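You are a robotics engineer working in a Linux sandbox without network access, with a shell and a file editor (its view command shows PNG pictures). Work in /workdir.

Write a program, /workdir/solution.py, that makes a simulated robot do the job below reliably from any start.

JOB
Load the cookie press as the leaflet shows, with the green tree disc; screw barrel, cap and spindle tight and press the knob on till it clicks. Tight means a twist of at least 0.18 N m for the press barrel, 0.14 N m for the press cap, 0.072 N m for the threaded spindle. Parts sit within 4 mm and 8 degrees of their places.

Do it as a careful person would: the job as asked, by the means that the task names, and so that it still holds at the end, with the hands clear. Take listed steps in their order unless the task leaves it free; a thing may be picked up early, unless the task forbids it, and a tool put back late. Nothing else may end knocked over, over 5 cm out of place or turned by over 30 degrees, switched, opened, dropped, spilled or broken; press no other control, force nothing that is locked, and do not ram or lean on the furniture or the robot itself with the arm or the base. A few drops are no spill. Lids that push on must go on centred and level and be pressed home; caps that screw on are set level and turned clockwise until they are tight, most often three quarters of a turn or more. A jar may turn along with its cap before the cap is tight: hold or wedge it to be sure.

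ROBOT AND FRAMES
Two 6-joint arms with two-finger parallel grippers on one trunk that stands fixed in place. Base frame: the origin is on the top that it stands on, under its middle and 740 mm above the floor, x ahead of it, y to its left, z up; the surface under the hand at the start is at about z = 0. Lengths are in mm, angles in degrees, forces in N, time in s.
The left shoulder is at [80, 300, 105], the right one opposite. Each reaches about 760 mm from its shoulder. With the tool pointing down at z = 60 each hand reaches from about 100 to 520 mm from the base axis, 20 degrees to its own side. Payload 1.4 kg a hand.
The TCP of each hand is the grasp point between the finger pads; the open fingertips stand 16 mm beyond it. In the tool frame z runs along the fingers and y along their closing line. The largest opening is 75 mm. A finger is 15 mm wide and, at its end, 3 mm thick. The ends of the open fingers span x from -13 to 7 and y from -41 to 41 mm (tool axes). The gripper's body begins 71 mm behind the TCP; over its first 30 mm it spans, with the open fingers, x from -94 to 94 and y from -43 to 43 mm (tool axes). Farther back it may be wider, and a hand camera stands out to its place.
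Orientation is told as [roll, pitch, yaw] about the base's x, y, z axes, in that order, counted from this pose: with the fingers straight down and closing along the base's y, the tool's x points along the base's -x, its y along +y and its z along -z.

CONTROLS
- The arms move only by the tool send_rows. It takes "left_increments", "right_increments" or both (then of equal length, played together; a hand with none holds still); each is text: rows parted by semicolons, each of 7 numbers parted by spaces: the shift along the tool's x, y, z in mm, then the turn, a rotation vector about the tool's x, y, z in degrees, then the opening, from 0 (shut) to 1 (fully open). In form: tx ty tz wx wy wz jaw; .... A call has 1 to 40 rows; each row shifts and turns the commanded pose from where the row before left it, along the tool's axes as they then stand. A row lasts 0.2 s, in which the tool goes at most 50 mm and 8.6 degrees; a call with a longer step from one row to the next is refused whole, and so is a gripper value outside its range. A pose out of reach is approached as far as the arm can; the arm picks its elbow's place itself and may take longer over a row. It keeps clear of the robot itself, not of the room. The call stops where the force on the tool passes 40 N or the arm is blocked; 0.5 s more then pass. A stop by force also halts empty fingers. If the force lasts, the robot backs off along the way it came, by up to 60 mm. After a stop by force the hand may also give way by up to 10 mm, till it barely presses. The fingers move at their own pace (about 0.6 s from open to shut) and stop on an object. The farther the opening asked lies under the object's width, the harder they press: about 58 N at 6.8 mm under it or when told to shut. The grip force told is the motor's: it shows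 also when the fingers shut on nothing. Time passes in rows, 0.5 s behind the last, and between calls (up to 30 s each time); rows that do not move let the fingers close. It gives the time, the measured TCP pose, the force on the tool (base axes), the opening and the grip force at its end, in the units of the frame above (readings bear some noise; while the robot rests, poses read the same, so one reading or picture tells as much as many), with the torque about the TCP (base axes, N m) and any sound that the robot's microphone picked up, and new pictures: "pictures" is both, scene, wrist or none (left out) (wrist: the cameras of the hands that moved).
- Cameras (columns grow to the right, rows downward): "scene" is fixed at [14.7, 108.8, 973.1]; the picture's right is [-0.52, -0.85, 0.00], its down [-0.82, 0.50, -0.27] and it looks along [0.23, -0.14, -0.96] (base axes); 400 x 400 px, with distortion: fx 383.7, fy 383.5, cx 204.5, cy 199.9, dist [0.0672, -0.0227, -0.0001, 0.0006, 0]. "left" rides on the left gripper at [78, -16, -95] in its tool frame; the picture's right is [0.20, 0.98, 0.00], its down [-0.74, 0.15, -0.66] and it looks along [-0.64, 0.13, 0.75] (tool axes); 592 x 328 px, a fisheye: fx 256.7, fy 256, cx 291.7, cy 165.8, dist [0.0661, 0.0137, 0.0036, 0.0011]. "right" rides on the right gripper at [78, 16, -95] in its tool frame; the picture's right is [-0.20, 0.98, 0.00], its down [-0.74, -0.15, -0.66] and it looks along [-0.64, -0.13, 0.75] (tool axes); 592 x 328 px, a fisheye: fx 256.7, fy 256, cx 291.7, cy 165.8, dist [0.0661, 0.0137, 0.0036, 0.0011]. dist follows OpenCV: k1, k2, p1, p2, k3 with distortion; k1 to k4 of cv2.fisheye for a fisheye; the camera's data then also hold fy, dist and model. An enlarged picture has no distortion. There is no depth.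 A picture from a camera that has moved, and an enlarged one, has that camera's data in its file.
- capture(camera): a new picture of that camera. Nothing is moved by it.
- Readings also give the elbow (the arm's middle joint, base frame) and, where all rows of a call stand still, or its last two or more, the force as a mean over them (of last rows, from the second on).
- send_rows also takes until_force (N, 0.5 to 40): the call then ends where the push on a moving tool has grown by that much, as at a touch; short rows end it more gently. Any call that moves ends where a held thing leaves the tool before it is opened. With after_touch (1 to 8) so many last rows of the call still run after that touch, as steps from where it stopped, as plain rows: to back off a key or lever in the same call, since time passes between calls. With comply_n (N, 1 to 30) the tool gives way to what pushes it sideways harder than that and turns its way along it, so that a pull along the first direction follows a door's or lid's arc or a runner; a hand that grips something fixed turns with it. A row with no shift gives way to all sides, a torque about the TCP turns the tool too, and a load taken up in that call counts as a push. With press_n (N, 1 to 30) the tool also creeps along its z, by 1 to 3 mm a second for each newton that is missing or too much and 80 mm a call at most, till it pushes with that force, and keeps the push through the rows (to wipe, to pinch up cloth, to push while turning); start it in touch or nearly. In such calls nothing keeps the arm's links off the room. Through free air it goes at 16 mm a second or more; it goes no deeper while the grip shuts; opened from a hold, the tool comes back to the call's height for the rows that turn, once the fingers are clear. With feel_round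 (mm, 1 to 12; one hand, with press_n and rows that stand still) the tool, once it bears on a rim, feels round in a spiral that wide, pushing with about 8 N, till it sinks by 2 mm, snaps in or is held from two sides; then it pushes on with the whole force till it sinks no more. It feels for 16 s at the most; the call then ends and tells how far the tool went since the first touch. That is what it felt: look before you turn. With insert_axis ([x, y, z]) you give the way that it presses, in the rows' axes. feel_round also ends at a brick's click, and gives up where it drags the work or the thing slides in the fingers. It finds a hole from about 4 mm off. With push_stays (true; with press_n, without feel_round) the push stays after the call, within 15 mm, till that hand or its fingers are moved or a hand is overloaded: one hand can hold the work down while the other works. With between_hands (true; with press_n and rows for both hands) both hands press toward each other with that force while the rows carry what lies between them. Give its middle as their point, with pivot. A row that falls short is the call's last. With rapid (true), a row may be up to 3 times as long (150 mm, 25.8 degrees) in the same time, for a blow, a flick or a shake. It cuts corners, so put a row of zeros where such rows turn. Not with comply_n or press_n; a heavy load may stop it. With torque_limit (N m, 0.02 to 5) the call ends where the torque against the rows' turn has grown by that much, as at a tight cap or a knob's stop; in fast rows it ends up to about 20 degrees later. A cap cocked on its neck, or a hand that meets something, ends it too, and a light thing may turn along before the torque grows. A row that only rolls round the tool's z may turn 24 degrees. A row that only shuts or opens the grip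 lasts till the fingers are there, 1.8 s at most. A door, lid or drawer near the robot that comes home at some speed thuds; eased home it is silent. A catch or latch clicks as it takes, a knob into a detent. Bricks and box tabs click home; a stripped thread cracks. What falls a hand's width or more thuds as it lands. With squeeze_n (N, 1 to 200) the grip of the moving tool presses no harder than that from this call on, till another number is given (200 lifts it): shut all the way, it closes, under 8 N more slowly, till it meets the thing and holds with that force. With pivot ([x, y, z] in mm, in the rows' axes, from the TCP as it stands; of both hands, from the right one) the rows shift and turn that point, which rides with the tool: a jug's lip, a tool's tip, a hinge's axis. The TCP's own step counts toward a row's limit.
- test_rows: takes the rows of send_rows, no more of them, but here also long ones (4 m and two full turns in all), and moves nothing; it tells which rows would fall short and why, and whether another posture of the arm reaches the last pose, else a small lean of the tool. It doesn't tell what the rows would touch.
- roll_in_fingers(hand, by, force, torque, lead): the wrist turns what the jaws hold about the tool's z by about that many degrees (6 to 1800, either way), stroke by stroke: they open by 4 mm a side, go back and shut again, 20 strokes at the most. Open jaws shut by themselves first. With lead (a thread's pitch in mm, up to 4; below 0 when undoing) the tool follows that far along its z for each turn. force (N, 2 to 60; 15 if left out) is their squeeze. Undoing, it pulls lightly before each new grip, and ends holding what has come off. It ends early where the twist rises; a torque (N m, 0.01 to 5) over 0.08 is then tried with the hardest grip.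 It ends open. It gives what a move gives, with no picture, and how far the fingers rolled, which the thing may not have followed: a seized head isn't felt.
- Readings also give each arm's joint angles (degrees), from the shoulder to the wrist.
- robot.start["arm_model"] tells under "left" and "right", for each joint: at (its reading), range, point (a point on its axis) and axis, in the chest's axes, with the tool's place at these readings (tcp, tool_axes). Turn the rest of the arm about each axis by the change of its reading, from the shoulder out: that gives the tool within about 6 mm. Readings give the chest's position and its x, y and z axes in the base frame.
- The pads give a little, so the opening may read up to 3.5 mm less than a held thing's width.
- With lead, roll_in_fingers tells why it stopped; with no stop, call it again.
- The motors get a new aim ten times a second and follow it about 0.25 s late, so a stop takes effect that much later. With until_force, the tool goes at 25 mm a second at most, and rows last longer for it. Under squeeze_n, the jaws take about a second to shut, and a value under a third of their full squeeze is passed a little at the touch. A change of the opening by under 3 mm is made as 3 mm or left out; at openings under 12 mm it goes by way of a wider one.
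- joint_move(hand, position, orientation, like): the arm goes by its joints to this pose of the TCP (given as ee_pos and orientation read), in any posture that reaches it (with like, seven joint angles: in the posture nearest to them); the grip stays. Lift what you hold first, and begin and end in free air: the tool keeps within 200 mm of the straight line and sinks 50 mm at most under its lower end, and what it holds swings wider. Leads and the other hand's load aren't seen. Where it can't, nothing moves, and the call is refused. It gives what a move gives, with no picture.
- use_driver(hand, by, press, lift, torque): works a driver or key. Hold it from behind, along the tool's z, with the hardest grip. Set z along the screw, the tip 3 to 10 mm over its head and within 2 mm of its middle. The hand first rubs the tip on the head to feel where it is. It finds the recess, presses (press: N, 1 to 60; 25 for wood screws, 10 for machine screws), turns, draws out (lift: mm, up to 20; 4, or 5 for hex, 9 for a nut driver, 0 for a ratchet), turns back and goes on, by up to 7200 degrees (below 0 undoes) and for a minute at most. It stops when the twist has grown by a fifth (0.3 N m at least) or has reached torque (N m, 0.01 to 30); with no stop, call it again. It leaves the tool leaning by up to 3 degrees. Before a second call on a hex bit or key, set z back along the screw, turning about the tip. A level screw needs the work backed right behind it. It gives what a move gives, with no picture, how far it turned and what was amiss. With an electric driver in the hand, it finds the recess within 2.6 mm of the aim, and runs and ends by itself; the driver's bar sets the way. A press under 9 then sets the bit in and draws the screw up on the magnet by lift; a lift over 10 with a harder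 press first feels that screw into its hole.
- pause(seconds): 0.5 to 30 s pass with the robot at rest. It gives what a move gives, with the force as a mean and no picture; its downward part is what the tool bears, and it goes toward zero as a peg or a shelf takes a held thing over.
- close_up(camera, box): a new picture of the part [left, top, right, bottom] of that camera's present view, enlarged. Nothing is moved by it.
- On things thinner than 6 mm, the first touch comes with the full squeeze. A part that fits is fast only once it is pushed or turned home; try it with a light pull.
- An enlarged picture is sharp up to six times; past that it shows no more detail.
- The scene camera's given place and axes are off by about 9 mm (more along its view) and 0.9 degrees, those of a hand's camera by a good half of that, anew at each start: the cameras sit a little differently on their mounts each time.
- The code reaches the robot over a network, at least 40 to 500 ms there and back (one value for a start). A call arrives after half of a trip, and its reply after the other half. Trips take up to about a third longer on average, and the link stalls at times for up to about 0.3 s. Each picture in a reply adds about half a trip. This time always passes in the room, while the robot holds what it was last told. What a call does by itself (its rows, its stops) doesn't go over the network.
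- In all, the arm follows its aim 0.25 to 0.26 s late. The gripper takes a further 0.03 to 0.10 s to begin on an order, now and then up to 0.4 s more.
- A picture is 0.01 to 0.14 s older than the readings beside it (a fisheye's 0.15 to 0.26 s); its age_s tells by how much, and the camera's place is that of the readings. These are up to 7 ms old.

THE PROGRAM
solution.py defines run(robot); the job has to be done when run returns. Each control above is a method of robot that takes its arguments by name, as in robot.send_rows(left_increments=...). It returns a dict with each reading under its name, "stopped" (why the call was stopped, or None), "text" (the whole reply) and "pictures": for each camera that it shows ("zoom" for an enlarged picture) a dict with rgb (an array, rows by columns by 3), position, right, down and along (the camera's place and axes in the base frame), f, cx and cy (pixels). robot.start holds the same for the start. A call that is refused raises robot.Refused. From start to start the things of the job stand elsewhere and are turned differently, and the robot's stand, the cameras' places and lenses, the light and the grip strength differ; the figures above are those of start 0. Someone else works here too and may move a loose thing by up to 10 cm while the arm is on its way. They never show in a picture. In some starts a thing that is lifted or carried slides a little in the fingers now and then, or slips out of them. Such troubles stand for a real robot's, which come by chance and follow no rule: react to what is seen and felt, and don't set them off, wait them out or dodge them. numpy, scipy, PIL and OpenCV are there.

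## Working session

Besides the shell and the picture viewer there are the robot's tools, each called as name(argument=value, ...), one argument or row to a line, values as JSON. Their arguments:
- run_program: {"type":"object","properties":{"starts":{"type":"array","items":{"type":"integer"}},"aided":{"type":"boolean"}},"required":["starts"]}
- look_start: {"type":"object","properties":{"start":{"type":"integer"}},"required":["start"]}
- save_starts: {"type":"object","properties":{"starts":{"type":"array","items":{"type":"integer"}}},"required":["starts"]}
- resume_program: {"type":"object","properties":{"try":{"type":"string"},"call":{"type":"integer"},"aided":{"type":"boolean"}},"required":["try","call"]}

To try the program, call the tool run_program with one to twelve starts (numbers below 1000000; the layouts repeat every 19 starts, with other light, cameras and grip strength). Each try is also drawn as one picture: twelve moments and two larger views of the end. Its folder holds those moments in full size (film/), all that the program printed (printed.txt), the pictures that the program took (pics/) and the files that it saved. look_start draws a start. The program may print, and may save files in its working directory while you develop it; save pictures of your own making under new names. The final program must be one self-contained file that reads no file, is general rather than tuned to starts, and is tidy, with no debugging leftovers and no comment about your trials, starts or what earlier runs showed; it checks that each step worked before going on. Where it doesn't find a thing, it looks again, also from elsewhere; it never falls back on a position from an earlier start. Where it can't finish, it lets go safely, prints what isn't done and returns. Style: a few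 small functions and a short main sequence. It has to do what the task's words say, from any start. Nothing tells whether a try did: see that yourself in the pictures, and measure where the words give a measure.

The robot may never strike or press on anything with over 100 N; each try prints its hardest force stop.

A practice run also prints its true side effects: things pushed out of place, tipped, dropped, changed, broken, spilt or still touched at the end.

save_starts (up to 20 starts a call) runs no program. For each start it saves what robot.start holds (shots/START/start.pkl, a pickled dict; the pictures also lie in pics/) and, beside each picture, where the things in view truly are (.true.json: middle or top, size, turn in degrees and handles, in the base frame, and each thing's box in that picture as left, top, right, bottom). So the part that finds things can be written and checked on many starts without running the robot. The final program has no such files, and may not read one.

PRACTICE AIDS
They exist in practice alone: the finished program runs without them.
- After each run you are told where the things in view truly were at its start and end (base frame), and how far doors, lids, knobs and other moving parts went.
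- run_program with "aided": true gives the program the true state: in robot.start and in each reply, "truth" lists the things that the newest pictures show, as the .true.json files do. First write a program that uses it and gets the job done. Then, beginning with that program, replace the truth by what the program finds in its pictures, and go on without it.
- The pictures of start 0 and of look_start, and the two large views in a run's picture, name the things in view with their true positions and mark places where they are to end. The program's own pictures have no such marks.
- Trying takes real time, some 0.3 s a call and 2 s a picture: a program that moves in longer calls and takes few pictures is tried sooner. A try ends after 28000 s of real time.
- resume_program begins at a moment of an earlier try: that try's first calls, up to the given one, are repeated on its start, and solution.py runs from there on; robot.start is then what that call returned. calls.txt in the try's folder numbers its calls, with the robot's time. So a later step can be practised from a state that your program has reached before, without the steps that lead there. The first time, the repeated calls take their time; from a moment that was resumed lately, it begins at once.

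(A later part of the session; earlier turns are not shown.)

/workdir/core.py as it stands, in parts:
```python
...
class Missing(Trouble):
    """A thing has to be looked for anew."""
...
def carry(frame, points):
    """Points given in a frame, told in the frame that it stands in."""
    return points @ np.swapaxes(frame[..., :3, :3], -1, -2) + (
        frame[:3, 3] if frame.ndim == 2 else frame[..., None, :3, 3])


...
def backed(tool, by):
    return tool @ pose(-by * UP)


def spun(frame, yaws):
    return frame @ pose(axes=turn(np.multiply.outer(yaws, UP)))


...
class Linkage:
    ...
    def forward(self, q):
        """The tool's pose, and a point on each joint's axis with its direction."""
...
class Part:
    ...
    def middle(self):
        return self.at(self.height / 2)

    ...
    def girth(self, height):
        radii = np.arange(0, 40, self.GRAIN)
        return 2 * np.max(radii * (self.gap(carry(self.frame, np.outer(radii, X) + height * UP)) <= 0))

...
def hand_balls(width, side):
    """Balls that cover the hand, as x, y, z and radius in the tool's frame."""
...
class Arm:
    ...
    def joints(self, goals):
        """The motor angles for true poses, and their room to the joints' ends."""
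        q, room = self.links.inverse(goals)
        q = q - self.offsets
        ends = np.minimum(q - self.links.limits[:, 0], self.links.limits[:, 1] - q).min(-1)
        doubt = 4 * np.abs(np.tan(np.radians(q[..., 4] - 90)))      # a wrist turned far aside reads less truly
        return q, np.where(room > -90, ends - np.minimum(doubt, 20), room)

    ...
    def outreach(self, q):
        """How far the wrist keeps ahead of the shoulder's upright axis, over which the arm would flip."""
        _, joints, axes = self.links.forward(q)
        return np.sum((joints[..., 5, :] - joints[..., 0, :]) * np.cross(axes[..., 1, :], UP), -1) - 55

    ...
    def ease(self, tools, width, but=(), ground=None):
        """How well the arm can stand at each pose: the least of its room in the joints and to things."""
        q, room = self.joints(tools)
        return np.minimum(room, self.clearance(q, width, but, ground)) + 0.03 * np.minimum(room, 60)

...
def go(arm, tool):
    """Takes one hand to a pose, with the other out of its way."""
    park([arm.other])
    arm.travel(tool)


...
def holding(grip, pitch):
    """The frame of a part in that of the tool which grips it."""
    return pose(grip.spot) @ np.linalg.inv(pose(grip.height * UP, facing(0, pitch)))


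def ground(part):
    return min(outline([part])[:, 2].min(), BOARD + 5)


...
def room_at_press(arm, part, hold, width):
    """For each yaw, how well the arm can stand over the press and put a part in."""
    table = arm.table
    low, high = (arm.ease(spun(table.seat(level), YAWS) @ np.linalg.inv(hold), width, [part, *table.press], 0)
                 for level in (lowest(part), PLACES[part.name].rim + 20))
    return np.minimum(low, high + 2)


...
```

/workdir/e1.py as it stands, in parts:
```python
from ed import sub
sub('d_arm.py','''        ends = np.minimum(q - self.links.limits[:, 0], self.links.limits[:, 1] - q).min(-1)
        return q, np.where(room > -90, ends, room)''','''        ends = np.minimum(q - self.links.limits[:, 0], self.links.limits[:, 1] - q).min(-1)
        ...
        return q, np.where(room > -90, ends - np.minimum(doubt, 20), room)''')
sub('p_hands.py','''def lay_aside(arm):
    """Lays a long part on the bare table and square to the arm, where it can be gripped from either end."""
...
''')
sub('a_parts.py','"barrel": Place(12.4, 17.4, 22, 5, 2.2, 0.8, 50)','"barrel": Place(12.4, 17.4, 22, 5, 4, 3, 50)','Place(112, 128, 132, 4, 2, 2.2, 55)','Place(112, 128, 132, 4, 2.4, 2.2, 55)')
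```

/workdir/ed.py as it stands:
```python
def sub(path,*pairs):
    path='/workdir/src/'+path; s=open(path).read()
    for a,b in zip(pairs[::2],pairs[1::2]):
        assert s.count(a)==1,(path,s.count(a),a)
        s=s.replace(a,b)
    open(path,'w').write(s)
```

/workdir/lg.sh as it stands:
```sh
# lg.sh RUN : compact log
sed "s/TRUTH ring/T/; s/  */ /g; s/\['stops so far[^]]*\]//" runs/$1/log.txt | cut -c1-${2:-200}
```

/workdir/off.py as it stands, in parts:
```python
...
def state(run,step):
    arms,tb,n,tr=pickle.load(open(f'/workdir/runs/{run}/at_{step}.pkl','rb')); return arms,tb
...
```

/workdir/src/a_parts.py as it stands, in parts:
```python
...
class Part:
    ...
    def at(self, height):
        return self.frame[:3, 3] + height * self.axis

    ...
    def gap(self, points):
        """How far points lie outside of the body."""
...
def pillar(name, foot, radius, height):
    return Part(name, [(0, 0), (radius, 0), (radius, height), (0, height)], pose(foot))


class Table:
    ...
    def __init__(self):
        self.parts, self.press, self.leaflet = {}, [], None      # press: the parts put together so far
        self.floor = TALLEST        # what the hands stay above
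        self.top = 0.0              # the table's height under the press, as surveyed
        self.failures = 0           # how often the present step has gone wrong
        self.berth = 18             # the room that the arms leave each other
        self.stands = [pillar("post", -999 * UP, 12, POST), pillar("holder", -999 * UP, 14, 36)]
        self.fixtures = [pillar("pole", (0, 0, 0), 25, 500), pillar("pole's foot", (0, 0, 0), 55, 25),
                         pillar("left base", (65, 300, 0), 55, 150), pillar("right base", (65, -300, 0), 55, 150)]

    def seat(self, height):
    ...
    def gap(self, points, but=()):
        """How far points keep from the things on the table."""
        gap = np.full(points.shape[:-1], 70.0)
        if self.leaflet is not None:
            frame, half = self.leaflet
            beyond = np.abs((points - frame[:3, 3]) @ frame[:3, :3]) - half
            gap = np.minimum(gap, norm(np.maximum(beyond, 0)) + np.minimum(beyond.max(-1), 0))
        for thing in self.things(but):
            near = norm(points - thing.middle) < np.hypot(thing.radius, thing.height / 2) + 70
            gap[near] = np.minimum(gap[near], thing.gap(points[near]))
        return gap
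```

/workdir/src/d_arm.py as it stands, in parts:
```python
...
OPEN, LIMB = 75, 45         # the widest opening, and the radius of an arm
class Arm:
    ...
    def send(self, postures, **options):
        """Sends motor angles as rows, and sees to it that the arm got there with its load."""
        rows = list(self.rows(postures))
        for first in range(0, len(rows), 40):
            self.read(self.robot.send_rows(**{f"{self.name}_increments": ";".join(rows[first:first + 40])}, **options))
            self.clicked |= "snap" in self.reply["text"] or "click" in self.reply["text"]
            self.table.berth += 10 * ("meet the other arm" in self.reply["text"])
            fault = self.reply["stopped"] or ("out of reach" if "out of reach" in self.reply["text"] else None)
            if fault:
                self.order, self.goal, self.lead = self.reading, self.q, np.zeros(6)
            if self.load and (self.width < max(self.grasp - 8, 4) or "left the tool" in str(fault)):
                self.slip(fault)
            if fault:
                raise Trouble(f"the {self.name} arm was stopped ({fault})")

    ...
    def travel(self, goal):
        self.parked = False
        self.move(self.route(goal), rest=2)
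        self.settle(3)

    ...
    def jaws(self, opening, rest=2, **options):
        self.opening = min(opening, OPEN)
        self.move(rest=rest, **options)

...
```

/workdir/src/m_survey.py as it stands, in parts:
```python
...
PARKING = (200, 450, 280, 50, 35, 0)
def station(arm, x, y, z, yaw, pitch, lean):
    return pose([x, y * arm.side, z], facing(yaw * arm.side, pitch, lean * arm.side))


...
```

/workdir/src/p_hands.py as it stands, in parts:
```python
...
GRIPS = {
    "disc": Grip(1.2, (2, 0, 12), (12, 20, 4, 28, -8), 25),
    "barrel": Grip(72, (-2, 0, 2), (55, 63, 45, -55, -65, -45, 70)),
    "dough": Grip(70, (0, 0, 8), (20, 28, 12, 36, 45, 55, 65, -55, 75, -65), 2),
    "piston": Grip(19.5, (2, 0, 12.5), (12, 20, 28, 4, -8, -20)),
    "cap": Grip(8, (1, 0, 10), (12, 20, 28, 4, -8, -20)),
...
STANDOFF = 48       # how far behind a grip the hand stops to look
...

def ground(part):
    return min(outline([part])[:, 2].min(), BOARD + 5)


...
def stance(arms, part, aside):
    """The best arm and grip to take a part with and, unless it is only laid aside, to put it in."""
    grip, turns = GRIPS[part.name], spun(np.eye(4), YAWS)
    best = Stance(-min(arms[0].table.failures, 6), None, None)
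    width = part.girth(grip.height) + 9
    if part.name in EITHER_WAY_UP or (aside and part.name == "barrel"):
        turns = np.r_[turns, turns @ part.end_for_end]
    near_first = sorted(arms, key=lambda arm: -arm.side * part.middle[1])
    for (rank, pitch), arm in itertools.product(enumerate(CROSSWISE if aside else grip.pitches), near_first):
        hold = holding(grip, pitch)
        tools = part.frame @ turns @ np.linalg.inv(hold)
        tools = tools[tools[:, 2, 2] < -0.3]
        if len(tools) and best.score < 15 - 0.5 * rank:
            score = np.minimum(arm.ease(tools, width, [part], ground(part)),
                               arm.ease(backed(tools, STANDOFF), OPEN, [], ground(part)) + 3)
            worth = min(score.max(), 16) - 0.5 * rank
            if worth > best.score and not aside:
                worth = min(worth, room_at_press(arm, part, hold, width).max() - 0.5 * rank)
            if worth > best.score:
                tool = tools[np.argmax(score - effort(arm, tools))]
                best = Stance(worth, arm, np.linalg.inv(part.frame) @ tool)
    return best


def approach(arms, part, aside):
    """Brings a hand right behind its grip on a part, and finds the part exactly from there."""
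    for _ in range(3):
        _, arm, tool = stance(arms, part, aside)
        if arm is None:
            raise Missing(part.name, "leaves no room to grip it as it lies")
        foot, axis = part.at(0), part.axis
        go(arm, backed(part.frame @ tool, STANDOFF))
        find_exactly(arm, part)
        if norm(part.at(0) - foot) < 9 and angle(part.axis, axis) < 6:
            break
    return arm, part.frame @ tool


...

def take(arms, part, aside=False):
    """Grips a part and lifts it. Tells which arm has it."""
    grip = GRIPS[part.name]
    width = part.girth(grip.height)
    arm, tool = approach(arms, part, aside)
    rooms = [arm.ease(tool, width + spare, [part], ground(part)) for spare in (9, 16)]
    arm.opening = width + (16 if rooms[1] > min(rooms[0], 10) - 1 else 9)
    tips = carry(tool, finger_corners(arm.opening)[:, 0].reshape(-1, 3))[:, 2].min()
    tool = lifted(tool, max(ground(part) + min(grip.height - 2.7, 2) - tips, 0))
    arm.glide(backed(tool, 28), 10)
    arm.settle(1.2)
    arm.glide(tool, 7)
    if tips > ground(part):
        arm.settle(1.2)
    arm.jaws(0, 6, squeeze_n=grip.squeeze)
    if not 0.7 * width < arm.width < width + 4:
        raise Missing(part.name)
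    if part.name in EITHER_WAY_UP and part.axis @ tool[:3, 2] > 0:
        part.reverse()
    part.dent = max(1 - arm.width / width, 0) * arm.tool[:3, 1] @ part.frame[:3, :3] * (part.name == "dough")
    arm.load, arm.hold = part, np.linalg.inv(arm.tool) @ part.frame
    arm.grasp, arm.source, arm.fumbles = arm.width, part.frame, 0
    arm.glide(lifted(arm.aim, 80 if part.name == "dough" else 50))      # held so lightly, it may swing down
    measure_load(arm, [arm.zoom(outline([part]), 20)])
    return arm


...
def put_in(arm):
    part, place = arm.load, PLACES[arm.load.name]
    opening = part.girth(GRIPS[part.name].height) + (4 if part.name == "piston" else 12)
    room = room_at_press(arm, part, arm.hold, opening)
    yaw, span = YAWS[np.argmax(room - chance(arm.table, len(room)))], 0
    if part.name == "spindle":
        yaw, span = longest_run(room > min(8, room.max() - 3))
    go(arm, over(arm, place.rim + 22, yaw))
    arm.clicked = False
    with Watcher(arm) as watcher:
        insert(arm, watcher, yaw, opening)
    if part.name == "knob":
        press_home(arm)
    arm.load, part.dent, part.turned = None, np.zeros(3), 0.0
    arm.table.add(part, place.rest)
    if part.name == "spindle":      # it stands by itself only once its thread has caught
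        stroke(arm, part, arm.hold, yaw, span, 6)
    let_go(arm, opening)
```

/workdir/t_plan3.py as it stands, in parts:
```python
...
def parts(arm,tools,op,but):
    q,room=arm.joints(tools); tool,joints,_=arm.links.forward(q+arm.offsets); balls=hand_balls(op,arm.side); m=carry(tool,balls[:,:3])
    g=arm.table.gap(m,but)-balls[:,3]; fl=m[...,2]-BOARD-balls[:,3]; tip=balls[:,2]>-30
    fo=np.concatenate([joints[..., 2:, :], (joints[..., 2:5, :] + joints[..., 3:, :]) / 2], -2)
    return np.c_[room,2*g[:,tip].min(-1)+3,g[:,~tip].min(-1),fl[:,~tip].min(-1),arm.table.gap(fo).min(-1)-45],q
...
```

```bash
cd /workdir; cat > t_body2.py <<'EOF'
from harness import *
arms,tb=state(sys.argv[1],'piston'); part=tb.parts[sys.argv[2]]; grip=GRIPS[part.name]; width=part.girth(grip.height)+9
print({n:p.middle.round() for n,p in tb.parts.items()}, [a.offsets.round(1) for a in arms])
for arm in arms:
  for pitch in (*grip.pitches,36,45,-30):
    hold=holding(grip,pitch); tools=part.frame@spun(np.eye(4),YAWS)@np.linalg.inv(hold)
    e1=arm.ease(tools,width,[part],ground(part)); e2=arm.ease(backed(tools,STANDOFF),OPEN,[],ground(part))+3; s=np.minimum(e1,e2)
    out=[]
    for k in np.argsort(-s)[:2]:
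        row=[]
        for T in (tools[k],backed(tools[k],STANDOFF)):
            q,room=arm.joints(T); b=hand_balls(75,arm.side); g=(tb.fixtures[3].gap(carry(arm.links.forward(q)[0],b[:,:3]))-b[:,3]).min()
            row+=[round(float(room)),round(float(arm.outreach(q))),round(float(g))]
        out.append(f'yaw {YAWS[k]:.0f} e {e1[k]:.1f} {e2[k]:.1f} room/outreach/base {row}')
    print(arm.name,pitch,*out,'press %.0f'%room_at_press(arm,part,hold,width).max(),sep=' | ')
EOF
OMP_NUM_THREADS=1 python t_body2.py 045_start75 piston; cat src/m_survey.py src/n_look.py
```

```text
{'disc': array([201., -93.,  17.]), 'cross disc': array([179.,  43.,  26.]), 'star disc': array([169., 167.,  25.]), 'knob': array([ 192., -295.,   22.]), 'cap': array([ 298., -180.,   23.]), 'ring': array([201., -93.,  17.]), 'dough': array([201., -93.,  58.]), 'barrel': array([201., -93.,  71.]), 'piston': array([ 161., -238.,   26.]), 'spindle': array([ 292., -292.,   64.])} [array([-0.9,  0.4,  0.1,  3.5,  2.3,  0.3]), array([ 1.6,  0.4, -0.8, -0.2, -0.4, -0.2])]
left | 12 | yaw -180 e -92.7 -89.7 room/outreach/base [-90, 460, -37, -90, 447, -28] | yaw -174 e -92.7 -89.7 room/outreach/base [-90, 458, -32, -90, 445, -21] | press 5
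left | 20 | yaw -180 e -92.7 -89.7 room/outreach/base [-90, 453, -25, -90, 446, -17] | yaw -174 e -92.7 -89.7 room/outreach/base [-90, 453, -21, -90, 446, -16] | press 21
left | 28 | yaw -180 e -92.7 -89.7 room/outreach/base [-90, 456, -21, -90, 443, -3] | yaw -174 e -92.7 -89.7 room/outreach/base [-90, 455, -14, -90, 446, -4] | press 26
left | 4 | yaw -180 e -92.7 -89.7 room/outreach/base [-90, 446, -18, -90, 451, -32] | yaw -174 e -92.7 -89.7 room/outreach/base [-90, 448, -22, -90, 451, -32] | press -7
left | -8 | yaw -180 e -92.7 -89.7 room/outreach/base [-90, 441, -7, -90, 439, -8] | yaw -174 e -92.7 -89.7 room/outreach/base [-90, 441, -9, -90, 439, -10] | press 4
left | -20 | yaw -180 e -92.7 -89.7 room/outreach/base [-90, 439, 2, -90, 434, 5] | yaw -174 e -92.7 -89.7 room/outreach/base [-90, 437, 1, -90, 434, 6] | press 12
left | 36 | yaw -180 e -92.7 -89.7 room/outreach/base [-90, 457, -9, -90, 445, 9] | yaw -174 e -92.7 -89.7 room/outreach/base [-90, 455, -4, -90, 446, 12] | press 27
left | 45 | yaw -114 e -16.1 -17.1 room/outreach/base [20, 490, -35, 10, 473, -8] | yaw -108 e -18.0 -21.9 room/outreach/base [27, 488, -37, 20, 470, -10] | press 27
left | -30 | yaw 60 e -32.6 -29.7 room/outreach/base [-32, 448, 9, -32, 443, 12] | yaw 66 e -39.3 -36.7 room/outreach/base [-38, 443, 6, -39, 437, 8] | press 14
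right | 12 | yaw -36 e -17.7 -16.5 room/outreach/base [17, 29, -21, 7, 14, -22] | yaw -42 e -21.0 -22.9 room/outreach/base [17, 29, -24, 8, 14, -28] | press 14
right | 20 | yaw -24 e -27.1 -22.5 room/outreach/base [14, 9, -31, -1, -16, -29] | yaw -30 e -27.6 -28.1 room/outreach/base [15, 10, -30, 2, -15, -33] | press 22
right | 28 | yaw -150 e -27.2 -19.6 room/outreach/base [-24, 35, -30, -22, 43, -3] | yaw -156 e -28.3 -22.2 room/outreach/base [-27, 37, -30, -24, 46, -1] | press 26
right | 4 | yaw -48 e -11.4 -12.2 room/outreach/base [19, 46, -15, 9, 40, -18] | yaw -42 e -12.4 -10.3 room/outreach/base [19, 48, -16, 9, 41, -16] | press 7
right | -8 | yaw -54 e -0.5 5.9 room/outreach/base [22, 72, -4, 9, 77, -1] | yaw -60 e -0.8 0.9 room/outreach/base [21, 69, -9, 9, 75, -6] | press 6
right | -20 | yaw -66 e 6.8 11.4 room/outreach/base [21, 88, -4, 8, 105, 2] | yaw -72 e 5.7 5.8 room/outreach/base [21, 83, -10, 8, 100, -3] | press 11
right | 36 | yaw -126 e -23.7 -23.9 room/outreach/base [-23, 41, -38, -26, 48, -5] | yaw -120 e -24.1 -23.2 room/outreach/base [-21, 38, -41, -25, 42, -10] | press 26
right | 45 | yaw -126 e -33.9 -34.4 room/outreach/base [-33, 59, -24, -36, 73, 4] | yaw -132 e -34.7 -34.2 room/outreach/base [-34, 63, -19, -36, 78, 8] | press 26
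right | -30 | yaw -78 e 1.1 10.7 room/outreach/base [20, 92, -9, 7, 117, 0] | yaw -30 e -1.0 4.3 room/outreach/base [18, 129, 2, 6, 148, 35] | press 14
# ---------------------------------------------------------------- survey

# For the left arm, mirrored for the right: the tool's x, y, z, yaw, pitch and lean.
LOOKOUTS = [(320, 300, 160, 0, 0, 0), (210, 330, 165, -80, 5, 12), (215, 280, 160, -10, 3, 0),
            (250, 130, 160, -20, 0, 0), (220, 30, 170, -100, 5, 25), (160, 80, 270, -45, 35, 0),
            (220, 160, 190, 0, 40, -30), (260, 330, 270, -55, 35, 25)]
PARKING = (200, 450, 280, 50, 35, 0)


def station(arm, x, y, z, yaw, pitch, lean):
    return pose([x, y * arm.side, z], facing(yaw * arm.side, pitch, lean * arm.side))


def park(arms):
    """Takes arms out of the way. Each plans its next move as if the other were parked too."""
    for arm in arms:
        if not arm.parked:
            arm.shun = arm.other.bulk(arm.other.q)
            arm.travel(station(arm, *PARKING))
        arm.parked, arm.shun = True, arm.other.bulk(arm.other.joints(station(arm.other, *PARKING))[0])


def tour(arm, attempt):
    """Pictures from an arm's lookouts. These shift from one attempt to the next, and rise over what is in the way."""
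    views, random = [], np.random.default_rng(attempt)
    for lookout in LOOKOUTS:
        lookout = lookout + min(attempt, 1) * random.uniform(-1, 1, 6) * [25, 25, 0, 15, 0, 0]
        for rise in (0, 50, 100):
            tool = station(arm, *lookout + rise * np.array([0, 0, 1, 0, 0.25, 0]))
            if arm.joints(tool)[1] > 1 and arm.clearance(arm.joints(tool)[0], arm.width) > 15:
                with suppress(Trouble):     # a picture from short of the lookout serves too
                    arm.travel(tool)
                views.append(arm.view(arm.robot.capture(camera=arm.name)["pictures"][arm.name]))
                break
    park([arm])
    return views


def chart(table, views, but=(), missed=None):
    """Maps the parts that lie about. One that hardly shows or hardly moved stays as it was, unless it was missed."""
    votes, known = colour_votes(views, table), table.parts
    table.parts = {part.name: part for part in but if part} if known and known["ring"] in but else {}
    for name in COLOURS:
        part = known.get(name) or Part(name)
        before, expected = part.frame, [part.middle] if name in known and name != missed else []
        if part not in but:
            faint = find(table, part, views, votes, expected) < 0.14
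            if expected and (faint or norm(part.middle - expected[0]) < 15):
                part.frame = before
        part.confirmed = name == missed and norm(part.middle - carry(before, part.height / 2 * UP)) < 10
        table.parts[name] = part
        for stand, (owner, level) in zip(table.stands, (("disc", POST), ("spindle", BOARD))):
            upright = abs(part.axis[2]) > 0.95 and abs(outline([part])[:, 2].min() - level - 3) < 8
            if name == owner and part not in but and (upright or before is None):
                stand.frame = pose(part.middle * [1, 1, 0])
        if name == "ring":
            table.press = table.press or [part]
            table.stack(part.middle, part.height / 2)
            table.top = part.at(0)[2]
    table.floor = BOARD


def first_survey(arms, table):
    views = []
    for arm, other in itertools.permutations(arms):
        arm.other, arm.shun = other, other.bulk(other.q)
        arm.glide(pose([-10, 0, 150 - arm.aim[2, 3]]) @ arm.aim, 12)
        views += tour(arm, 0)
    calibrate(arms, views)
    table.leaflet = find_leaflet(views)
    chart(table, views)


def search(arms, table, name):
    """Surveys the table anew for a missing thing, well clear of where a missing press may stand."""
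    fixtures = table.fixtures
    if name == "press":
        top = max(outline(table.press)[:, 2])
        table.fixtures = fixtures + [pillar("unknown", table.press[0].at(0), 120, top)]
    table.floor = TALLEST
    try:
        park(arms)
        views = [view for arm in arms for view in tour(arm, table.failures)]
    finally:
        table.fixtures, table.floor = fixtures, BOARD
    placed = [arm.load for arm in arms] + table.press[int(name == "press"):]
    chart(table, views, placed, "ring" if name == "press" else name)


# ---------------------------------------------------------------- looking closely

Vantage = namedtuple("Vantage", "score arm tool")


def vantages(arms, parts, points, way, slant):
    """Poses for a hand's camera to see points of some parts from, at a slant to a direction, the best first."""
    middle, distance = (points.max(0) + points.min(0)) / 2, 125 + 0.7 * np.ptp(points, axis=0).max()
    frames, options = pose(middle, facing(*grid(YAWS[::2], np.arange(-20, 61, 10), (-25, 0, 25)))), []
    for arm, back in itertools.product(arms, (0, 50, 100)):
        view = View(arm, arm.lens)
        spot = arm.mount[:3, 3] * [1, 0, 1] + (distance + back) * turn((-12 if arm.load else -28) * Y) @ UP
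        tools = frames @ pose(-spot)
        lines = (tools @ arm.mount)[:, :3, 3] - middle
        off = np.abs(angle(lines, way) - slant)
        tools, lines, off = tools[off < 25], lines[off < 25], off[off < 25]
        free = arm.table.gap(middle + lines[:, None] * np.linspace(0.2, 1, 9)[:, None], [arm.load, *parts]).min(-1)
        score = np.minimum(np.minimum(arm.ease(tools, arm.span), free + 2), 20) - off / 2.5 - effort(arm, tools)
        score -= 25 * (1 - view.clear(view.project(carry(view.tool @ np.linalg.inv(tools), points[::4]))).mean(-1))
        options += map(Vantage, score - 4 * arm.parked - back / 20, itertools.repeat(arm), tools)
    return sorted(options, key=lambda option: -option.score)


def chance(table, count):
    """What is added to the costs of options after a failure, so that others get a turn."""
    return np.random.default_rng(table.failures).uniform(0, 2 * min(table.failures, 2), count)


def effort(arm, tools):
    """What it costs to turn the hand to each pose."""
    return 0.015 * norm(turn_of(tools[:, :3, :3] @ arm.tool[:3, :3].T)) + chance(arm.table, len(tools))


def go(arm, tool):
    """Takes one hand to a pose, with the other out of its way."""
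    park([arm.other])
    arm.travel(tool)


def find_near(part, view, shift, tilt, others, least):
    """Fits a part to an enlarged picture as it should stand, or else leaning any way."""
    start, middle = part.frame, part.middle
    for lean in [np.zeros(3), *(20 * turn(YAWS[::10, None] * part.axis) @ start[:3, 0])]:
        part.frame = swing(middle, lean) @ start
        if sight([part], [view], shift, tilt, pose(middle), others, least):
            return
    part.frame = start
    raise Missing(part.name)


def find_exactly(arm, part):
    view = arm.zoom(outline([part]), 30)
    find_near(part, view, (3, 3, 1.8), 3, arm.table.around(part), FAINTLY if part.confirmed else SURELY)


def find_press(table, views, height, but):
    """Finds the press without one part in enlarged pictures, most exactly about a height."""
    table.stack(np.append(table.press[0].at(0)[:2], table.top), 0)
    seen = sight(table.shell(but), views, (2.5, 2.5, 1.2), (0.4, 0.4, 0), table.seat(height), [but, *table.press])
    table.stack(table.press[0].at(height), height)
    table.top += 0.2 * np.clip(table.press[0].at(0)[2] - table.top, -2, 2)
    return seen


def rim_edge(part, view, radius, height):
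    """How marked an edge there is at a radius of the barrel's end, once that end is fitted to the view."""
    fit([part], [view], 1.5, (1, 1, 0), part.frame @ pose(height * UP))
    radii = np.arange(20, 24, 0.1)
    pixels = view.project(part.circle(radii, height))
    tones = cv2.remap(view.tones, pixels.astype(np.float32), None, cv2.INTER_LINEAR)
    steps = norm(np.gradient(ndimage.uniform_filter1d(tones, 3, 0), axis=0)) * view.clear(pixels).all(0)
    return (steps / (steps.max(0) + 0.01)).mean(1)[np.abs(radii - radius) < 0.25].max()


def right_way(arm, part):
    """Whether the barrel's top is where it is thought to be. That end alone is chamfered inside."""
    start, view = part.frame, arm.zoom(part.circle(part.radius, part.height))
    chamfered = rim_edge(part, view, 21.8, part.height)
    part.reverse()
    plain = rim_edge(part, view, 21, 0)
    part.frame = start
    return chamfered > plain


def tell_ends(arms, part):
    """Finds the barrel's foot, which alone takes the ring's thread."""
    foot, top = (vantages(arms, [part], part.circle(part.radius, height), way, 32)[0]
                 for height, way in ((0, -part.axis), (part.height, part.axis)))
    if foot.score > top.score:
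        top = foot
        part.reverse()
    go(top.arm, top.tool)
    find_exactly(top.arm, part)
    if not right_way(top.arm, part):
        part.reverse()


def astray(table, part, height):
    """How far a part's foot is beside the press's axis, how far above a height, and how much it leans."""
    offset = part.at(0) - table.seat(height)[:3, 3]
    return norm(offset[:2]), offset[2], angle(part.axis, UP)


def at_press(table, part):
    return norm((part.middle - table.press[0].middle)[:2]) < 15


def colours(view, points):
    """The red, green and blue of those points that lie in the picture and beside the fingers."""
    columns, rows = np.rint(view.project(points)[view.clear(view.project(points))]).astype(int).T
    return view.rgb[rows, columns].T


def colour_shows(view, part, press):
    """Whether the disc or the dough lies in the press. The walls mirror them, so colour tells more than edges."""
    if part.name == "disc":
        rim, floor = (colours(view, press[0].circle(*circle)) for circle in ((26, 22), (19, 12)))
        return np.sum(rim[1] > rim[0]) <= 0.03 * rim.shape[1] and np.sum(floor[1] > floor[0]) > floor.shape[1] / 2
    top = part.circle(np.array([5, 10, 15]), part.height).reshape(-1, 3)
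    red = colours(view, top[~press[-1].hides(top, view.eye)])[0]
    return np.sum(red > 0.55 * np.median(view.rgb[..., 0])) > 0.7 * len(red)


def inspect(arms, table, part):
    """Checks that a part which the hand has left rests in the press. If not, it no longer counts to it."""
    place = PLACES[part.name]
    _, arm, tool = vantages(arms, table.press, outline(table.press), UP, place.slant)[0]
    go(arm, tool)
    view = arm.zoom(outline(table.press))
    if not find_press(table, [view], place.rim, part) and not table.press[0].confirmed:
        raise Missing("press")
    table.press[0].confirmed = False
    table.press.remove(part)
    if part.name not in ("disc", "dough"):
        find_near(part, view, (1, 1, 2), 0.5 if part.name in INNER else 2, table.press, FAINTLY)
    elif not colour_shows(view, part, table.press):
        raise Missing(part.name)
    aside, above, lean = astray(table, part, place.rest)
    if part.name == "barrel" and above < -2.6 and not right_way(arm, part):
        part.reverse()
        raise Trouble("the barrel is upside down")
    if aside > 4.5 or above > 4 or lean > 6:
        raise Trouble(f"the {part.name} sits {above:.0f} mm high, {aside:.0f} mm aside and {lean:.0f} degrees askew")
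    table.add(part, part.level)
```

```bash
cd /workdir; cp -r src tmp/src_045; cat src/b_cam.py | sed -n 1,85p; cat ed.py; python - <<'EOF'
from ed import sub
sub('a_parts.py','''        self.berth = 18             # the room that the arms leave each other
''','''        self.berth = 18             # the room that an arm leaves to the rest of the robot
''')
sub('a_parts.py','''        self.fixtures = [pillar("pole", (0, 0, 0), 25, 500), pillar("pole's foot", (0, 0, 0), 55, 25),
                         pillar("left base", (65, 300, 0), 55, 150), pillar("right base", (65, -300, 0), 55, 150)]
''','''        self.fixtures = [pillar("pole", (0, 0, 0), 25, 500), pillar("pole's foot", (0, 0, 0), 55, 25),
                         pillar("arm's base", (65, 300, 0), 42, 137), pillar("arm's base", (65, -300, 0), 42, 137)]
''')
sub('a_parts.py','''            gap[near] = np.minimum(gap[near], thing.gap(points[near]))
''','''            gap[near] = np.minimum(gap[near], thing.gap(points[near]) - self.berth * (thing.name == "arm's base"))
''')
sub('d_arm.py','''self.table.berth += 10 * ("meet the other arm" in self.reply["text"])''','''self.table.berth += 8 * ("would meet the" in self.reply["text"])''')
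sub('m_survey.py','''            arm.travel(station(arm, *PARKING))
''','''            arm.travel(station(arm, *PARKING))
            arm.opening = arm.opening if arm.load else OPEN
''')
sub('p_hands.py','''(20, 28, 12, 36, 45, 55, 65, -55, 75, -65), 2),''','''(20, 28, 12, 36, 45, 55, 65, -55, 75, -65), 1),''')
sub('p_hands.py','''def ground(part):''','''def opened(part, spare):
    """The opening that leaves so much to spare where a part is gripped."""
    return min(part.girth(GRIPS[part.name].height) + spare, OPEN)


def ground(part):''',
'''    width = part.girth(grip.height) + 9
''','''    width = opened(part, 9)
''',
'''arm.ease(backed(tools, STANDOFF), OPEN, [], ground(part)) + 3)''','''arm.ease(backed(tools, STANDOFF), opened(part, 25), [], ground(part)) + 3)''',
'''        foot, axis = part.at(0), part.axis
        go(''','''        foot, axis, arm.opening = part.at(0), part.axis, opened(part, 25)
        go(''',
'''def take(arms, part, aside=False):
    """Grips a part and lifts it. Tells which arm has it."""
    grip = GRIPS[part.name]
    width = part.girth(grip.height)
''','''def shut_on(arm, part):
    """Shuts the fingers on a part. The soft dough is only touched, and anew where that came out too light."""
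    opening, width = arm.opening, opened(part, 0)
    arm.jaws(0, 6, squeeze_n=GRIPS[part.name].squeeze)
    for less in range(1, 5):
        if part.name == "dough" and arm.width > width - 3:
            arm.jaws(opening - less)
            arm.jaws(0, 6)
    if not 0.7 * width < arm.width < width + 4:
        raise Missing(part.name)


def take(arms, part, aside=False):
    """Grips a part and lifts it. Tells which arm has it."""
    grip, width = GRIPS[part.name], opened(part, 0)
''',
'''    arm.jaws(0, 6, squeeze_n=grip.squeeze)
    if not 0.7 * width < arm.width < width + 4:
        raise Missing(part.name)
    if part.name in EITHER''','''    shut_on(arm, part)
    if part.name in EITHER''',
'''    opening = part.girth(GRIPS[part.name].height) + (4 if part.name == "piston" else 12)''','''    opening = opened(part, 4 if part.name == "piston" else 12)''')
EOF
sh build.sh; grep -h -o "would meet the [a-z' ]*" runs/*/log.txt | sort | uniq -c; cat dry.py
```

```text
# ---------------------------------------------------------------- cameras

def camera_pose(picture):
    return pose(picture["position"], turn(turn_of(np.array([picture[key] for key in ("right", "down", "along")]).T)))


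class View:
    """A hand camera's picture with the posture that it was taken in."""

    def __init__(self, arm, picture):
        self.arm, self.q, self.width, self.rgb = arm, arm.q, arm.width, picture["rgb"]
        self.focus = np.array([picture["f"], picture.get("fy", picture["f"])])
        self.centre = np.array([picture["cx"], picture["cy"]])
        self.fisheye = picture["dist"] if picture.get("model") == "fisheye" else None
        self.grain = self.focus[0] / arm.lens["f"] / 2 if self.fisheye is None else 1.0
        self.other = None       # the other arm, if its hand is in view
        self.place()

    def place(self, drift=np.eye(4)):
        self.__dict__.pop("fingers", None)
        self.tool = drift @ self.arm.links.forward(self.q + self.arm.offsets)[0]
        self.frame = self.tool @ self.arm.mount

    @property
    def eye(self):
        return self.frame[:3, 3]

    def bend(self, off_axis):
        return np.polyval(np.append(self.fisheye[::-1], 1), off_axis ** 2)

    def project(self, points):
        local = (points - self.eye) @ self.frame[:3, :3]
        side = norm(local[..., :2]) + 1e-9
        off_axis = np.arctan2(side, local[..., 2])
        if self.fisheye is None:
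            radius = np.tan(np.minimum(off_axis, 1.5))
        else:
            radius = off_axis * self.bend(off_axis)
        return self.centre + self.focus * local[..., :2] * (radius / side)[..., None]

    def rays(self, pixels):
        """Directions of sight in the camera's own axes."""
        flat = (pixels - self.centre) / self.focus
        radius = norm(flat)[..., None]
        off_axis = np.arctan(radius)
        if self.fisheye is not None:
            for _ in range(12):
                off_axis = radius / self.bend(off_axis)
        return np.concatenate([unit(flat) * np.sin(off_axis), np.cos(off_axis)], -1)

    def inside(self, pixels, border=2):
        return np.all((pixels > border) & (pixels < np.array(self.rgb.shape[1::-1]) - 1 - border), -1)

    @cached_property
    def fingers(self):
        """The pixels that the fingers cover."""
        mask = np.zeros(self.rgb.shape[:2], np.uint8)
        fingers = list(carry(self.tool, finger_corners(self.width + 1.5)))
        if self.other:
            both = carry(self.other.tool, finger_corners(self.other.width))
            fingers.append(min(both, key=lambda cuts: norm(cuts[0, 0] - self.eye)))
        for cuts in self.project(np.array(fingers)):
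            for lower, upper in zip(cuts, cuts[1:]):
                corners = np.concatenate([lower, upper]).clip(-9000, 9000)
                cv2.fillConvexPoly(mask, cv2.convexHull(corners.astype(np.int32)), 1)
        return ndimage.distance_transform_edt(1 - mask) < 0.012 * self.focus[0] if mask.any() else mask > 0

    def clear(self, pixels):
        """Which pixels lie in the picture and beside the fingers."""
        inside = self.inside(pixels)
        columns, rows = np.moveaxis(np.where(inside[..., None], pixels + 0.5, 0).astype(int), -1, 0)
        return inside & ~self.fingers[rows, columns]

    @cached_property
    def tones(self):
        """Brightness and two hues, on scales that shade and colour cast only shift."""
        red, green, blue = np.moveaxis(np.log(self.rgb + np.float32(12)), -1, 0)
        return np.stack([(red + green + blue) / 3, 1.5 * (red - green), 1.2 * (green - blue)], -1)

    def slopes(self, blur):
        """The tones' steps to the right and downward, at a blur in pixels."""
        smooth = cv2.GaussianBlur(self.tones, (0, 0), blur) * np.float32(2.5 * blur / 8)
        return cv2.Sobel(smooth, -1, 1, 0), cv2.Sobel(smooth, -1, 0, 1)


def sub(path,*pairs):
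    path='/workdir/src/'+path; s=open(path).read()
    for a,b in zip(pairs[::2],pairs[1::2]):
        assert s.count(a)==1,(path,s.count(a),a)
        s=s.replace(a,b)
    open(path,'w').write(s)
     27 would meet the other arm
     12 would meet the robot's body
"""python dry.py N.. : blind dry run of core.run on detected tables"""
from off import *
import importlib, harness, dev
src=open('/workdir/fake.py').read(); exec(src[src.index('class Fake'):src.index('import off\n_resume')])
class Blind(Fake):
    width=40
    def send_rows(s,**kw):
        r=Fake.send_rows(s,**kw)
        for h in('left','right'):
            if h+'_increments' in kw:
                o=float(kw[h+'_increments'].split()[-1])*75; s.r[h+'_grip_width']=o if o>0 else s.width
        s.r['text']='snap'; s.r['left_finger_force']=s.r['right_finger_force']=5; return dict(s.r)
    def capture(s,camera):
        p=s.close_up(camera,[0,0,10,10])['pictures']['zoom']; return dict(pictures={camera:dict(s.start['pictures'][camera],**{k:p[k] for k in('position','right','down','along')})})
n=int(sys.argv[1]); d=f'/workdir/tmp/fake{sys.argv[2]}_start{n}'; os.makedirs(d,exist_ok=True); os.chdir(d)
f=Blind(n); cal,_=calibrated(n); det=pickle.load(open(f'/workdir/tmp/table{n}.pkl','rb'))[0]
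if n==18: ref=Table(); ref_table(n,ref); det.parts['piston']=ref.parts['piston']
def calibrate(arms,views):
    for a,c in zip(arms,cal): a.offsets,a.mount=c.offsets,c.mount; a.note(a.reading)
    log('views',len(views))
def find(table,part,views,votes,e): part.frame=det.parts[part.name].frame; return 1
core.calibrate=calibrate; core.find_leaflet=lambda v:det.leaflet; core.find=find; core.colour_votes=lambda *a:None; core.sight=lambda *a,**k:True; core.rim_edge=lambda p,v,r,h:float((r==21)==bool(int(sys.argv[2]))); core.colour_shows=lambda *a:True
now=[None]; asm=core.assemble
def assemble(arms,tb,p): now[:]=[p,tb]; f.width=p.girth(GRIPS[p.name].height)-1; asm(arms,tb,p)
core.assemble=assemble; core.last_twists=lambda p:np.zeros(2); core.is_tight=lambda p:len(p.twists)>2 and now[0].at(0)[2]-now[1].press[0].at(0)[2]-PLACES[now[0].name].seat<0.3
t=time.time(); robot=Spy(f); harness.install(robot,False); core.run(robot); dev.F.flush()
L=open('log.txt').read().split('\n')
print(n,robot.n,'calls',round(f.r['clock']),'s cpu',round(time.time()-t),*[l for l in L if l.startswith('views')],*[l.split()[2][0]+l.split()[4]+'/'+l.split()[6]+'A'*(l.split()[-1]=='True') for l in L if l.startswith('<< stance')],'|',*[l.split()[2][0]+l.split()[4]+':'+l.split()[6] for l in L if l.startswith('<< best_turner')],'|',*[l.split()[2][0]+'/'.join(l.split()[4::2]) for l in L if l.startswith('<< watcher')])
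```

```bash
cd /workdir; export OMP_NUM_THREADS=1; sed -i 's/f.width=p.girth(GRIPS\[p.name\].height)-1;/f.width=p.girth(GRIPS[p.name].height)-(4 if p.name=="dough" else 1);/' dry.py; (python dry.py 18 1 | tail -4; python dry.py 10 1 | tail -4) & (python dry.py 0 1 | tail -4; python dry.py 15 1 | tail -4); wait
```

```text
The cap is tight: it took 0.00 N m.
The spindle is tight: it took 0.00 N m.
The press is loaded, tight and has its knob on.
18 622 calls 1093 s cpu 44 views 16 l16.0/12 r14.5/-55 r14.5/-55 l15.5/28 r11.8/12 r15.5/12 r15.9/30 r10.1/28 | r12:150 r12:150 l36:90 | r l258/53/22/31 r244/74/14/44 l322/65/26/18 l325/65/26/18 l299/65/23/30 l285/77/21/18
The cap is tight: it took 0.00 N m.
The spindle is tight: it took 0.00 N m.
The press is loaded, tight and has its knob on.
0 659 calls 1147 s cpu 50 views 16 l16.0/12 l2.6/70 l4.9/80A r14.5/-55 r14.5/-55 n0/- n0/- l3.0/70 l12.3/70 l15.5/63 l14.0/-65 l15.5/28 r16.0/12 r16.0/12 r16.0/30 r7.7/-45 | r12:150 r12:150 l36:78 | r r258/53/26/32 r294/73/19/38 l322/66/22/7 l325/66/22/7 l298/65/26/42 l236/82/21/54
The cap is tight: it took 0.00 N m.
The spindle is tight: it took 0.00 N m.
The press is loaded, tight and has its knob on.
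10 663 calls 1142 s cpu 38 views 16 l16.0/12 r15.5/63 r15.5/63 l15.4/28 r16.0/12 r15.5/12 r16.0/30 r2.9/28 | r12:150 r12:150 r30:78 | r264/78/21/57 l309/51/21/0 r291/67/16/42 l322/66/26/6 l275/66/22/6 l298/65/26/42 l278/68/20/12
The cap is tight: it took 0.00 N m.
The spindle is tight: it took 0.00 N m.
The press is loaded, tight and has its knob on.
15 617 calls 1078 s cpu 48 views 16 l16.0/12 l8.0/-55 l8.0/-55 l15.5/28 r16.0/12 r16.0/12 r16.0/30 r9.0/28 | l12:150 r12:150 l36:96 | r264/78/25/56 r258/53/26/37 r249/74/24/18 l322/66/26/1 l275/66/26/12 l300/65/26/42 l240/88/26/14
```

```bash
cd /workdir; for s in 81 82 83; do echo == $s; sh lg.sh 045_start$s 190 | grep -v "^ #" | grep -B7 -A9 -E '^!! [a-z]+:' | grep -v "^<< astray\|vantages" | cut -c1-330; done | head -110
```

```text
== 81
 fit f239_085_ring find_press [0.33, 0.33] at [186.8 12.6 3.9] moved [-1.8 -0.1 0.2] tilt 1.0 by 1.0 | T [197. 18. 11.] t0 y-138
<< colour_shows True
<< assemble | T [ 1. 1. 52.] t0 y128
>> assemble 239 PISTON cpu 178
<< stance none score 0 pitch - aside False
!! piston: the piston leaves no room to grip it as it lies
>> withdraw 239 left
>> withdraw 240 right
>> search 240 piston
<< find cross disc 0.16
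<< find star disc 0.20
<< find knob 0.23
<< find cap 0.31
<< find piston 0.22
<< find spindle 0.18
== 82
 fit f079_022_barrel find_near FAILED [0.19, 0.33] at [337.4 185.8 31. ] moved [0. 0. 0.] tilt 90.3 by 0.0 | T [316. 185. 31.] t90 y-28
 fit f079_023_barrel find_near FAILED [0.15, 0.22] at [320.4 192.4 31. ] moved [0. 0. 0.] tilt 90.3 by 0.0 | T [316. 185. 31.] t90 y-28
 fit f079_024_barrel find_near FAILED [0.18, 0.23] at [328.1 187.8 15.4] moved [0. 0. 0.] tilt 73.1 by 0.0 | T [316. 185. 31.] t90 y-28
 fit f079_025_barrel find_near FAILED [0.28, 0.22] at [343.5 178.5 15.4] moved [0. 0. 0.] tilt 73.1 by 0.0 | T [316. 185. 31.] t90 y-28
 fit f079_026_barrel find_near FAILED [0.21, 0.27] at [351.1 173.7 31. ] moved [0. 0. 0.] tilt 90.3 by 0.0 | T [316. 185. 31.] t90 y-28
 fit f079_027_barrel find_near FAILED [0.16, 0.21] at [343.4 178.3 46.5] moved [0. 0. 0.] tilt 107.6 by 0.0 | T [316. 185. 31.] t90 y-28
 fit f079_028_barrel find_near FAILED [0.2, 0.24] at [328. 187.7 46.5] moved [0. 0. 0.] tilt 107.6 by 0.0 | T [316. 185. 31.] t90 y-28
!! barrel: the barrel is not where it should be
>> withdraw 79 left
>> withdraw 80 right
>> search 80 barrel
<< find cross disc 0.17
<< find star disc 0.18
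<< find knob 0.21
<< find cap 0.23
<< find dough 0.22
<< find barrel 0.31
--
<< assemble | T [ 0. -1. 103.] t0 y165
>> assemble 295 CAP cpu 234
<< stance right score 16.0 pitch 12 aside False
 fit f297_117_cap find_near [0.62, 0.62] at [ 374.5 -139.6 6.7] moved [ 1.2 -1.3 0.6] tilt 0.3 by 1.7 | T [ 369. -138. 21.] t0 y-171
 fit f303_118_cap measure_load [0.64, 0.64] at [ 375. -140.3 56. ] moved [-1.1 -0.2 -0.2] tilt 1.6 by 1.7 | T [ 369. -139. 70.] t2 y-172
<< take right w 54.2 | T [ 369. -139. 70.] t2 y-172
>> put_in 303 cap right
!! cap: the cap is not where it should be
>> withdraw 304 left
>> withdraw 304 right
>> search 307 cap
<< find cross disc 0.16
<< find star disc 0.18
<< find knob 0.21
<< find cap 0.23
<< find spindle 0.21
<< chart ring [268. -45. 13.] t0 disc [268. -45. 14.] t0 barrel [268. -45. 67.] t0 dough [268. -45. 54.] t0 piston [268. -45. 105.] t0 cross disc [230. 118. 24.] t2 star disc [268. 236. 23.]
== 83
 fit f106_029_barrel find_near FAILED [0.09, 0.07] at [383. 190.3 27.3] moved [0. 0. 0.] tilt 90.2 by 0.0 | T [424. 241. 23.] t90 y-10
 fit f106_030_barrel find_near FAILED [0.08, 0.09] at [400.3 190.5 21.5] moved [0. 0. 0.] tilt 83.9 by 0.0 | T [424. 241. 23.] t90 y-10
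 fit f106_031_barrel find_near FAILED [0.1, 0.09] at [386.9 192.8 9.7] moved [0. 0. 0.] tilt 70.6 by 0.0 | T [424. 241. 23.] t90 y-10
 fit f106_032_barrel find_near FAILED [0.1, 0.1] at [370.2 195.6 15.4] moved [0. 0. 0.] tilt 77.2 by 0.0 | T [424. 241. 23.] t90 y-10
 fit f106_033_barrel find_near FAILED [0.08, 0.1] at [366.7 196.3 33. ] moved [0. 0. 0.] tilt 96.5 by 0.0 | T [424. 241. 23.] t90 y-10
 fit f106_034_barrel find_near FAILED [0.13, 0.1] at [380.1 194.1 44.9] moved [0. 0. 0.] tilt 109.8 by 0.0 | T [424. 241. 23.] t90 y-10
 fit f106_035_barrel find_near FAILED [0.08, 0.11] at [396.8 191.2 39.1] moved [0. 0. 0.] tilt 103.2 by 0.0 | T [424. 241. 23.] t90 y-10
!! barrel: the barrel is not where it should be
>> withdraw 106 left
>> withdraw 107 right
>> search 107 barrel
<< find cross disc 0.17
<< find star disc 0.20
<< find knob 0.19
<< find cap 0.25
<< find dough 0.31
<< find barrel 0.22
--
 fit f406_168_cap find_near FAILED [0.14, 0.13] at [ 304.3 -179.5 8. ] moved [0. 0. 0.] tilt 1.4 by 0.0 | T [ 238. -205. 21.] t0 y-34
 fit f406_169_cap find_near FAILED [0.12, 0.12] at [ 304.3 -184. 8.8] moved [0. 0. 0.] tilt 19.5 by 0.0 | T [ 238. -205. 21.] t0 y-34
 fit f406_170_cap find_near FAILED [0.12, 0.15] at [ 308.2 -181.8 8.7] moved [0. 0. 0.] tilt 18.6 by 0.0 | T [ 238. -205. 21.] t0 y-34
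 fit f406_171_cap find_near FAILED [0.13, 0.15] at [ 308.2 -177.3 8.7] moved [0. 0. 0.] tilt 19.1 by 0.0 | T [ 238. -205. 21.] t0 y-34
 fit f406_172_cap find_near FAILED [0.13, 0.13] at [ 304.3 -175.1 8.8] moved [0. 0. 0.] tilt 20.6 by 0.0 | T [ 238. -205. 21.] t0 y-34
 fit f406_173_cap find_near FAILED [0.12, 0.14] at [ 300.5 -177.3 8.9] moved [0. 0. 0.] tilt 21.4 by 0.0 | T [ 238. -205. 21.] t0 y-34
 fit f406_174_cap find_near FAILED [0.12, 0.13] at [ 300.5 -181.8 8.9] moved [0. 0. 0.] tilt 20.9 by 0.0 | T [ 238. -205. 21.] t0 y-34
!! cap: the cap is not where it should be
>> withdraw 406 left
>> withdraw 406 right
>> search 407 cap
<< find cross disc 0.17
<< find star disc 0.21
<< find knob 0.18
<< find cap 0.22
<< find spindle 0.18
<< chart ring [ 215. -105. 16.] t0 disc [ 215. -105. 16.] t0 barrel [ 215. -105. 69.] t0 dough [ 215. -105. 56.] t0 piston [ 215. -105. 107.] t0 cross disc [229. 40. 25.] t2 star disc [229. 
```

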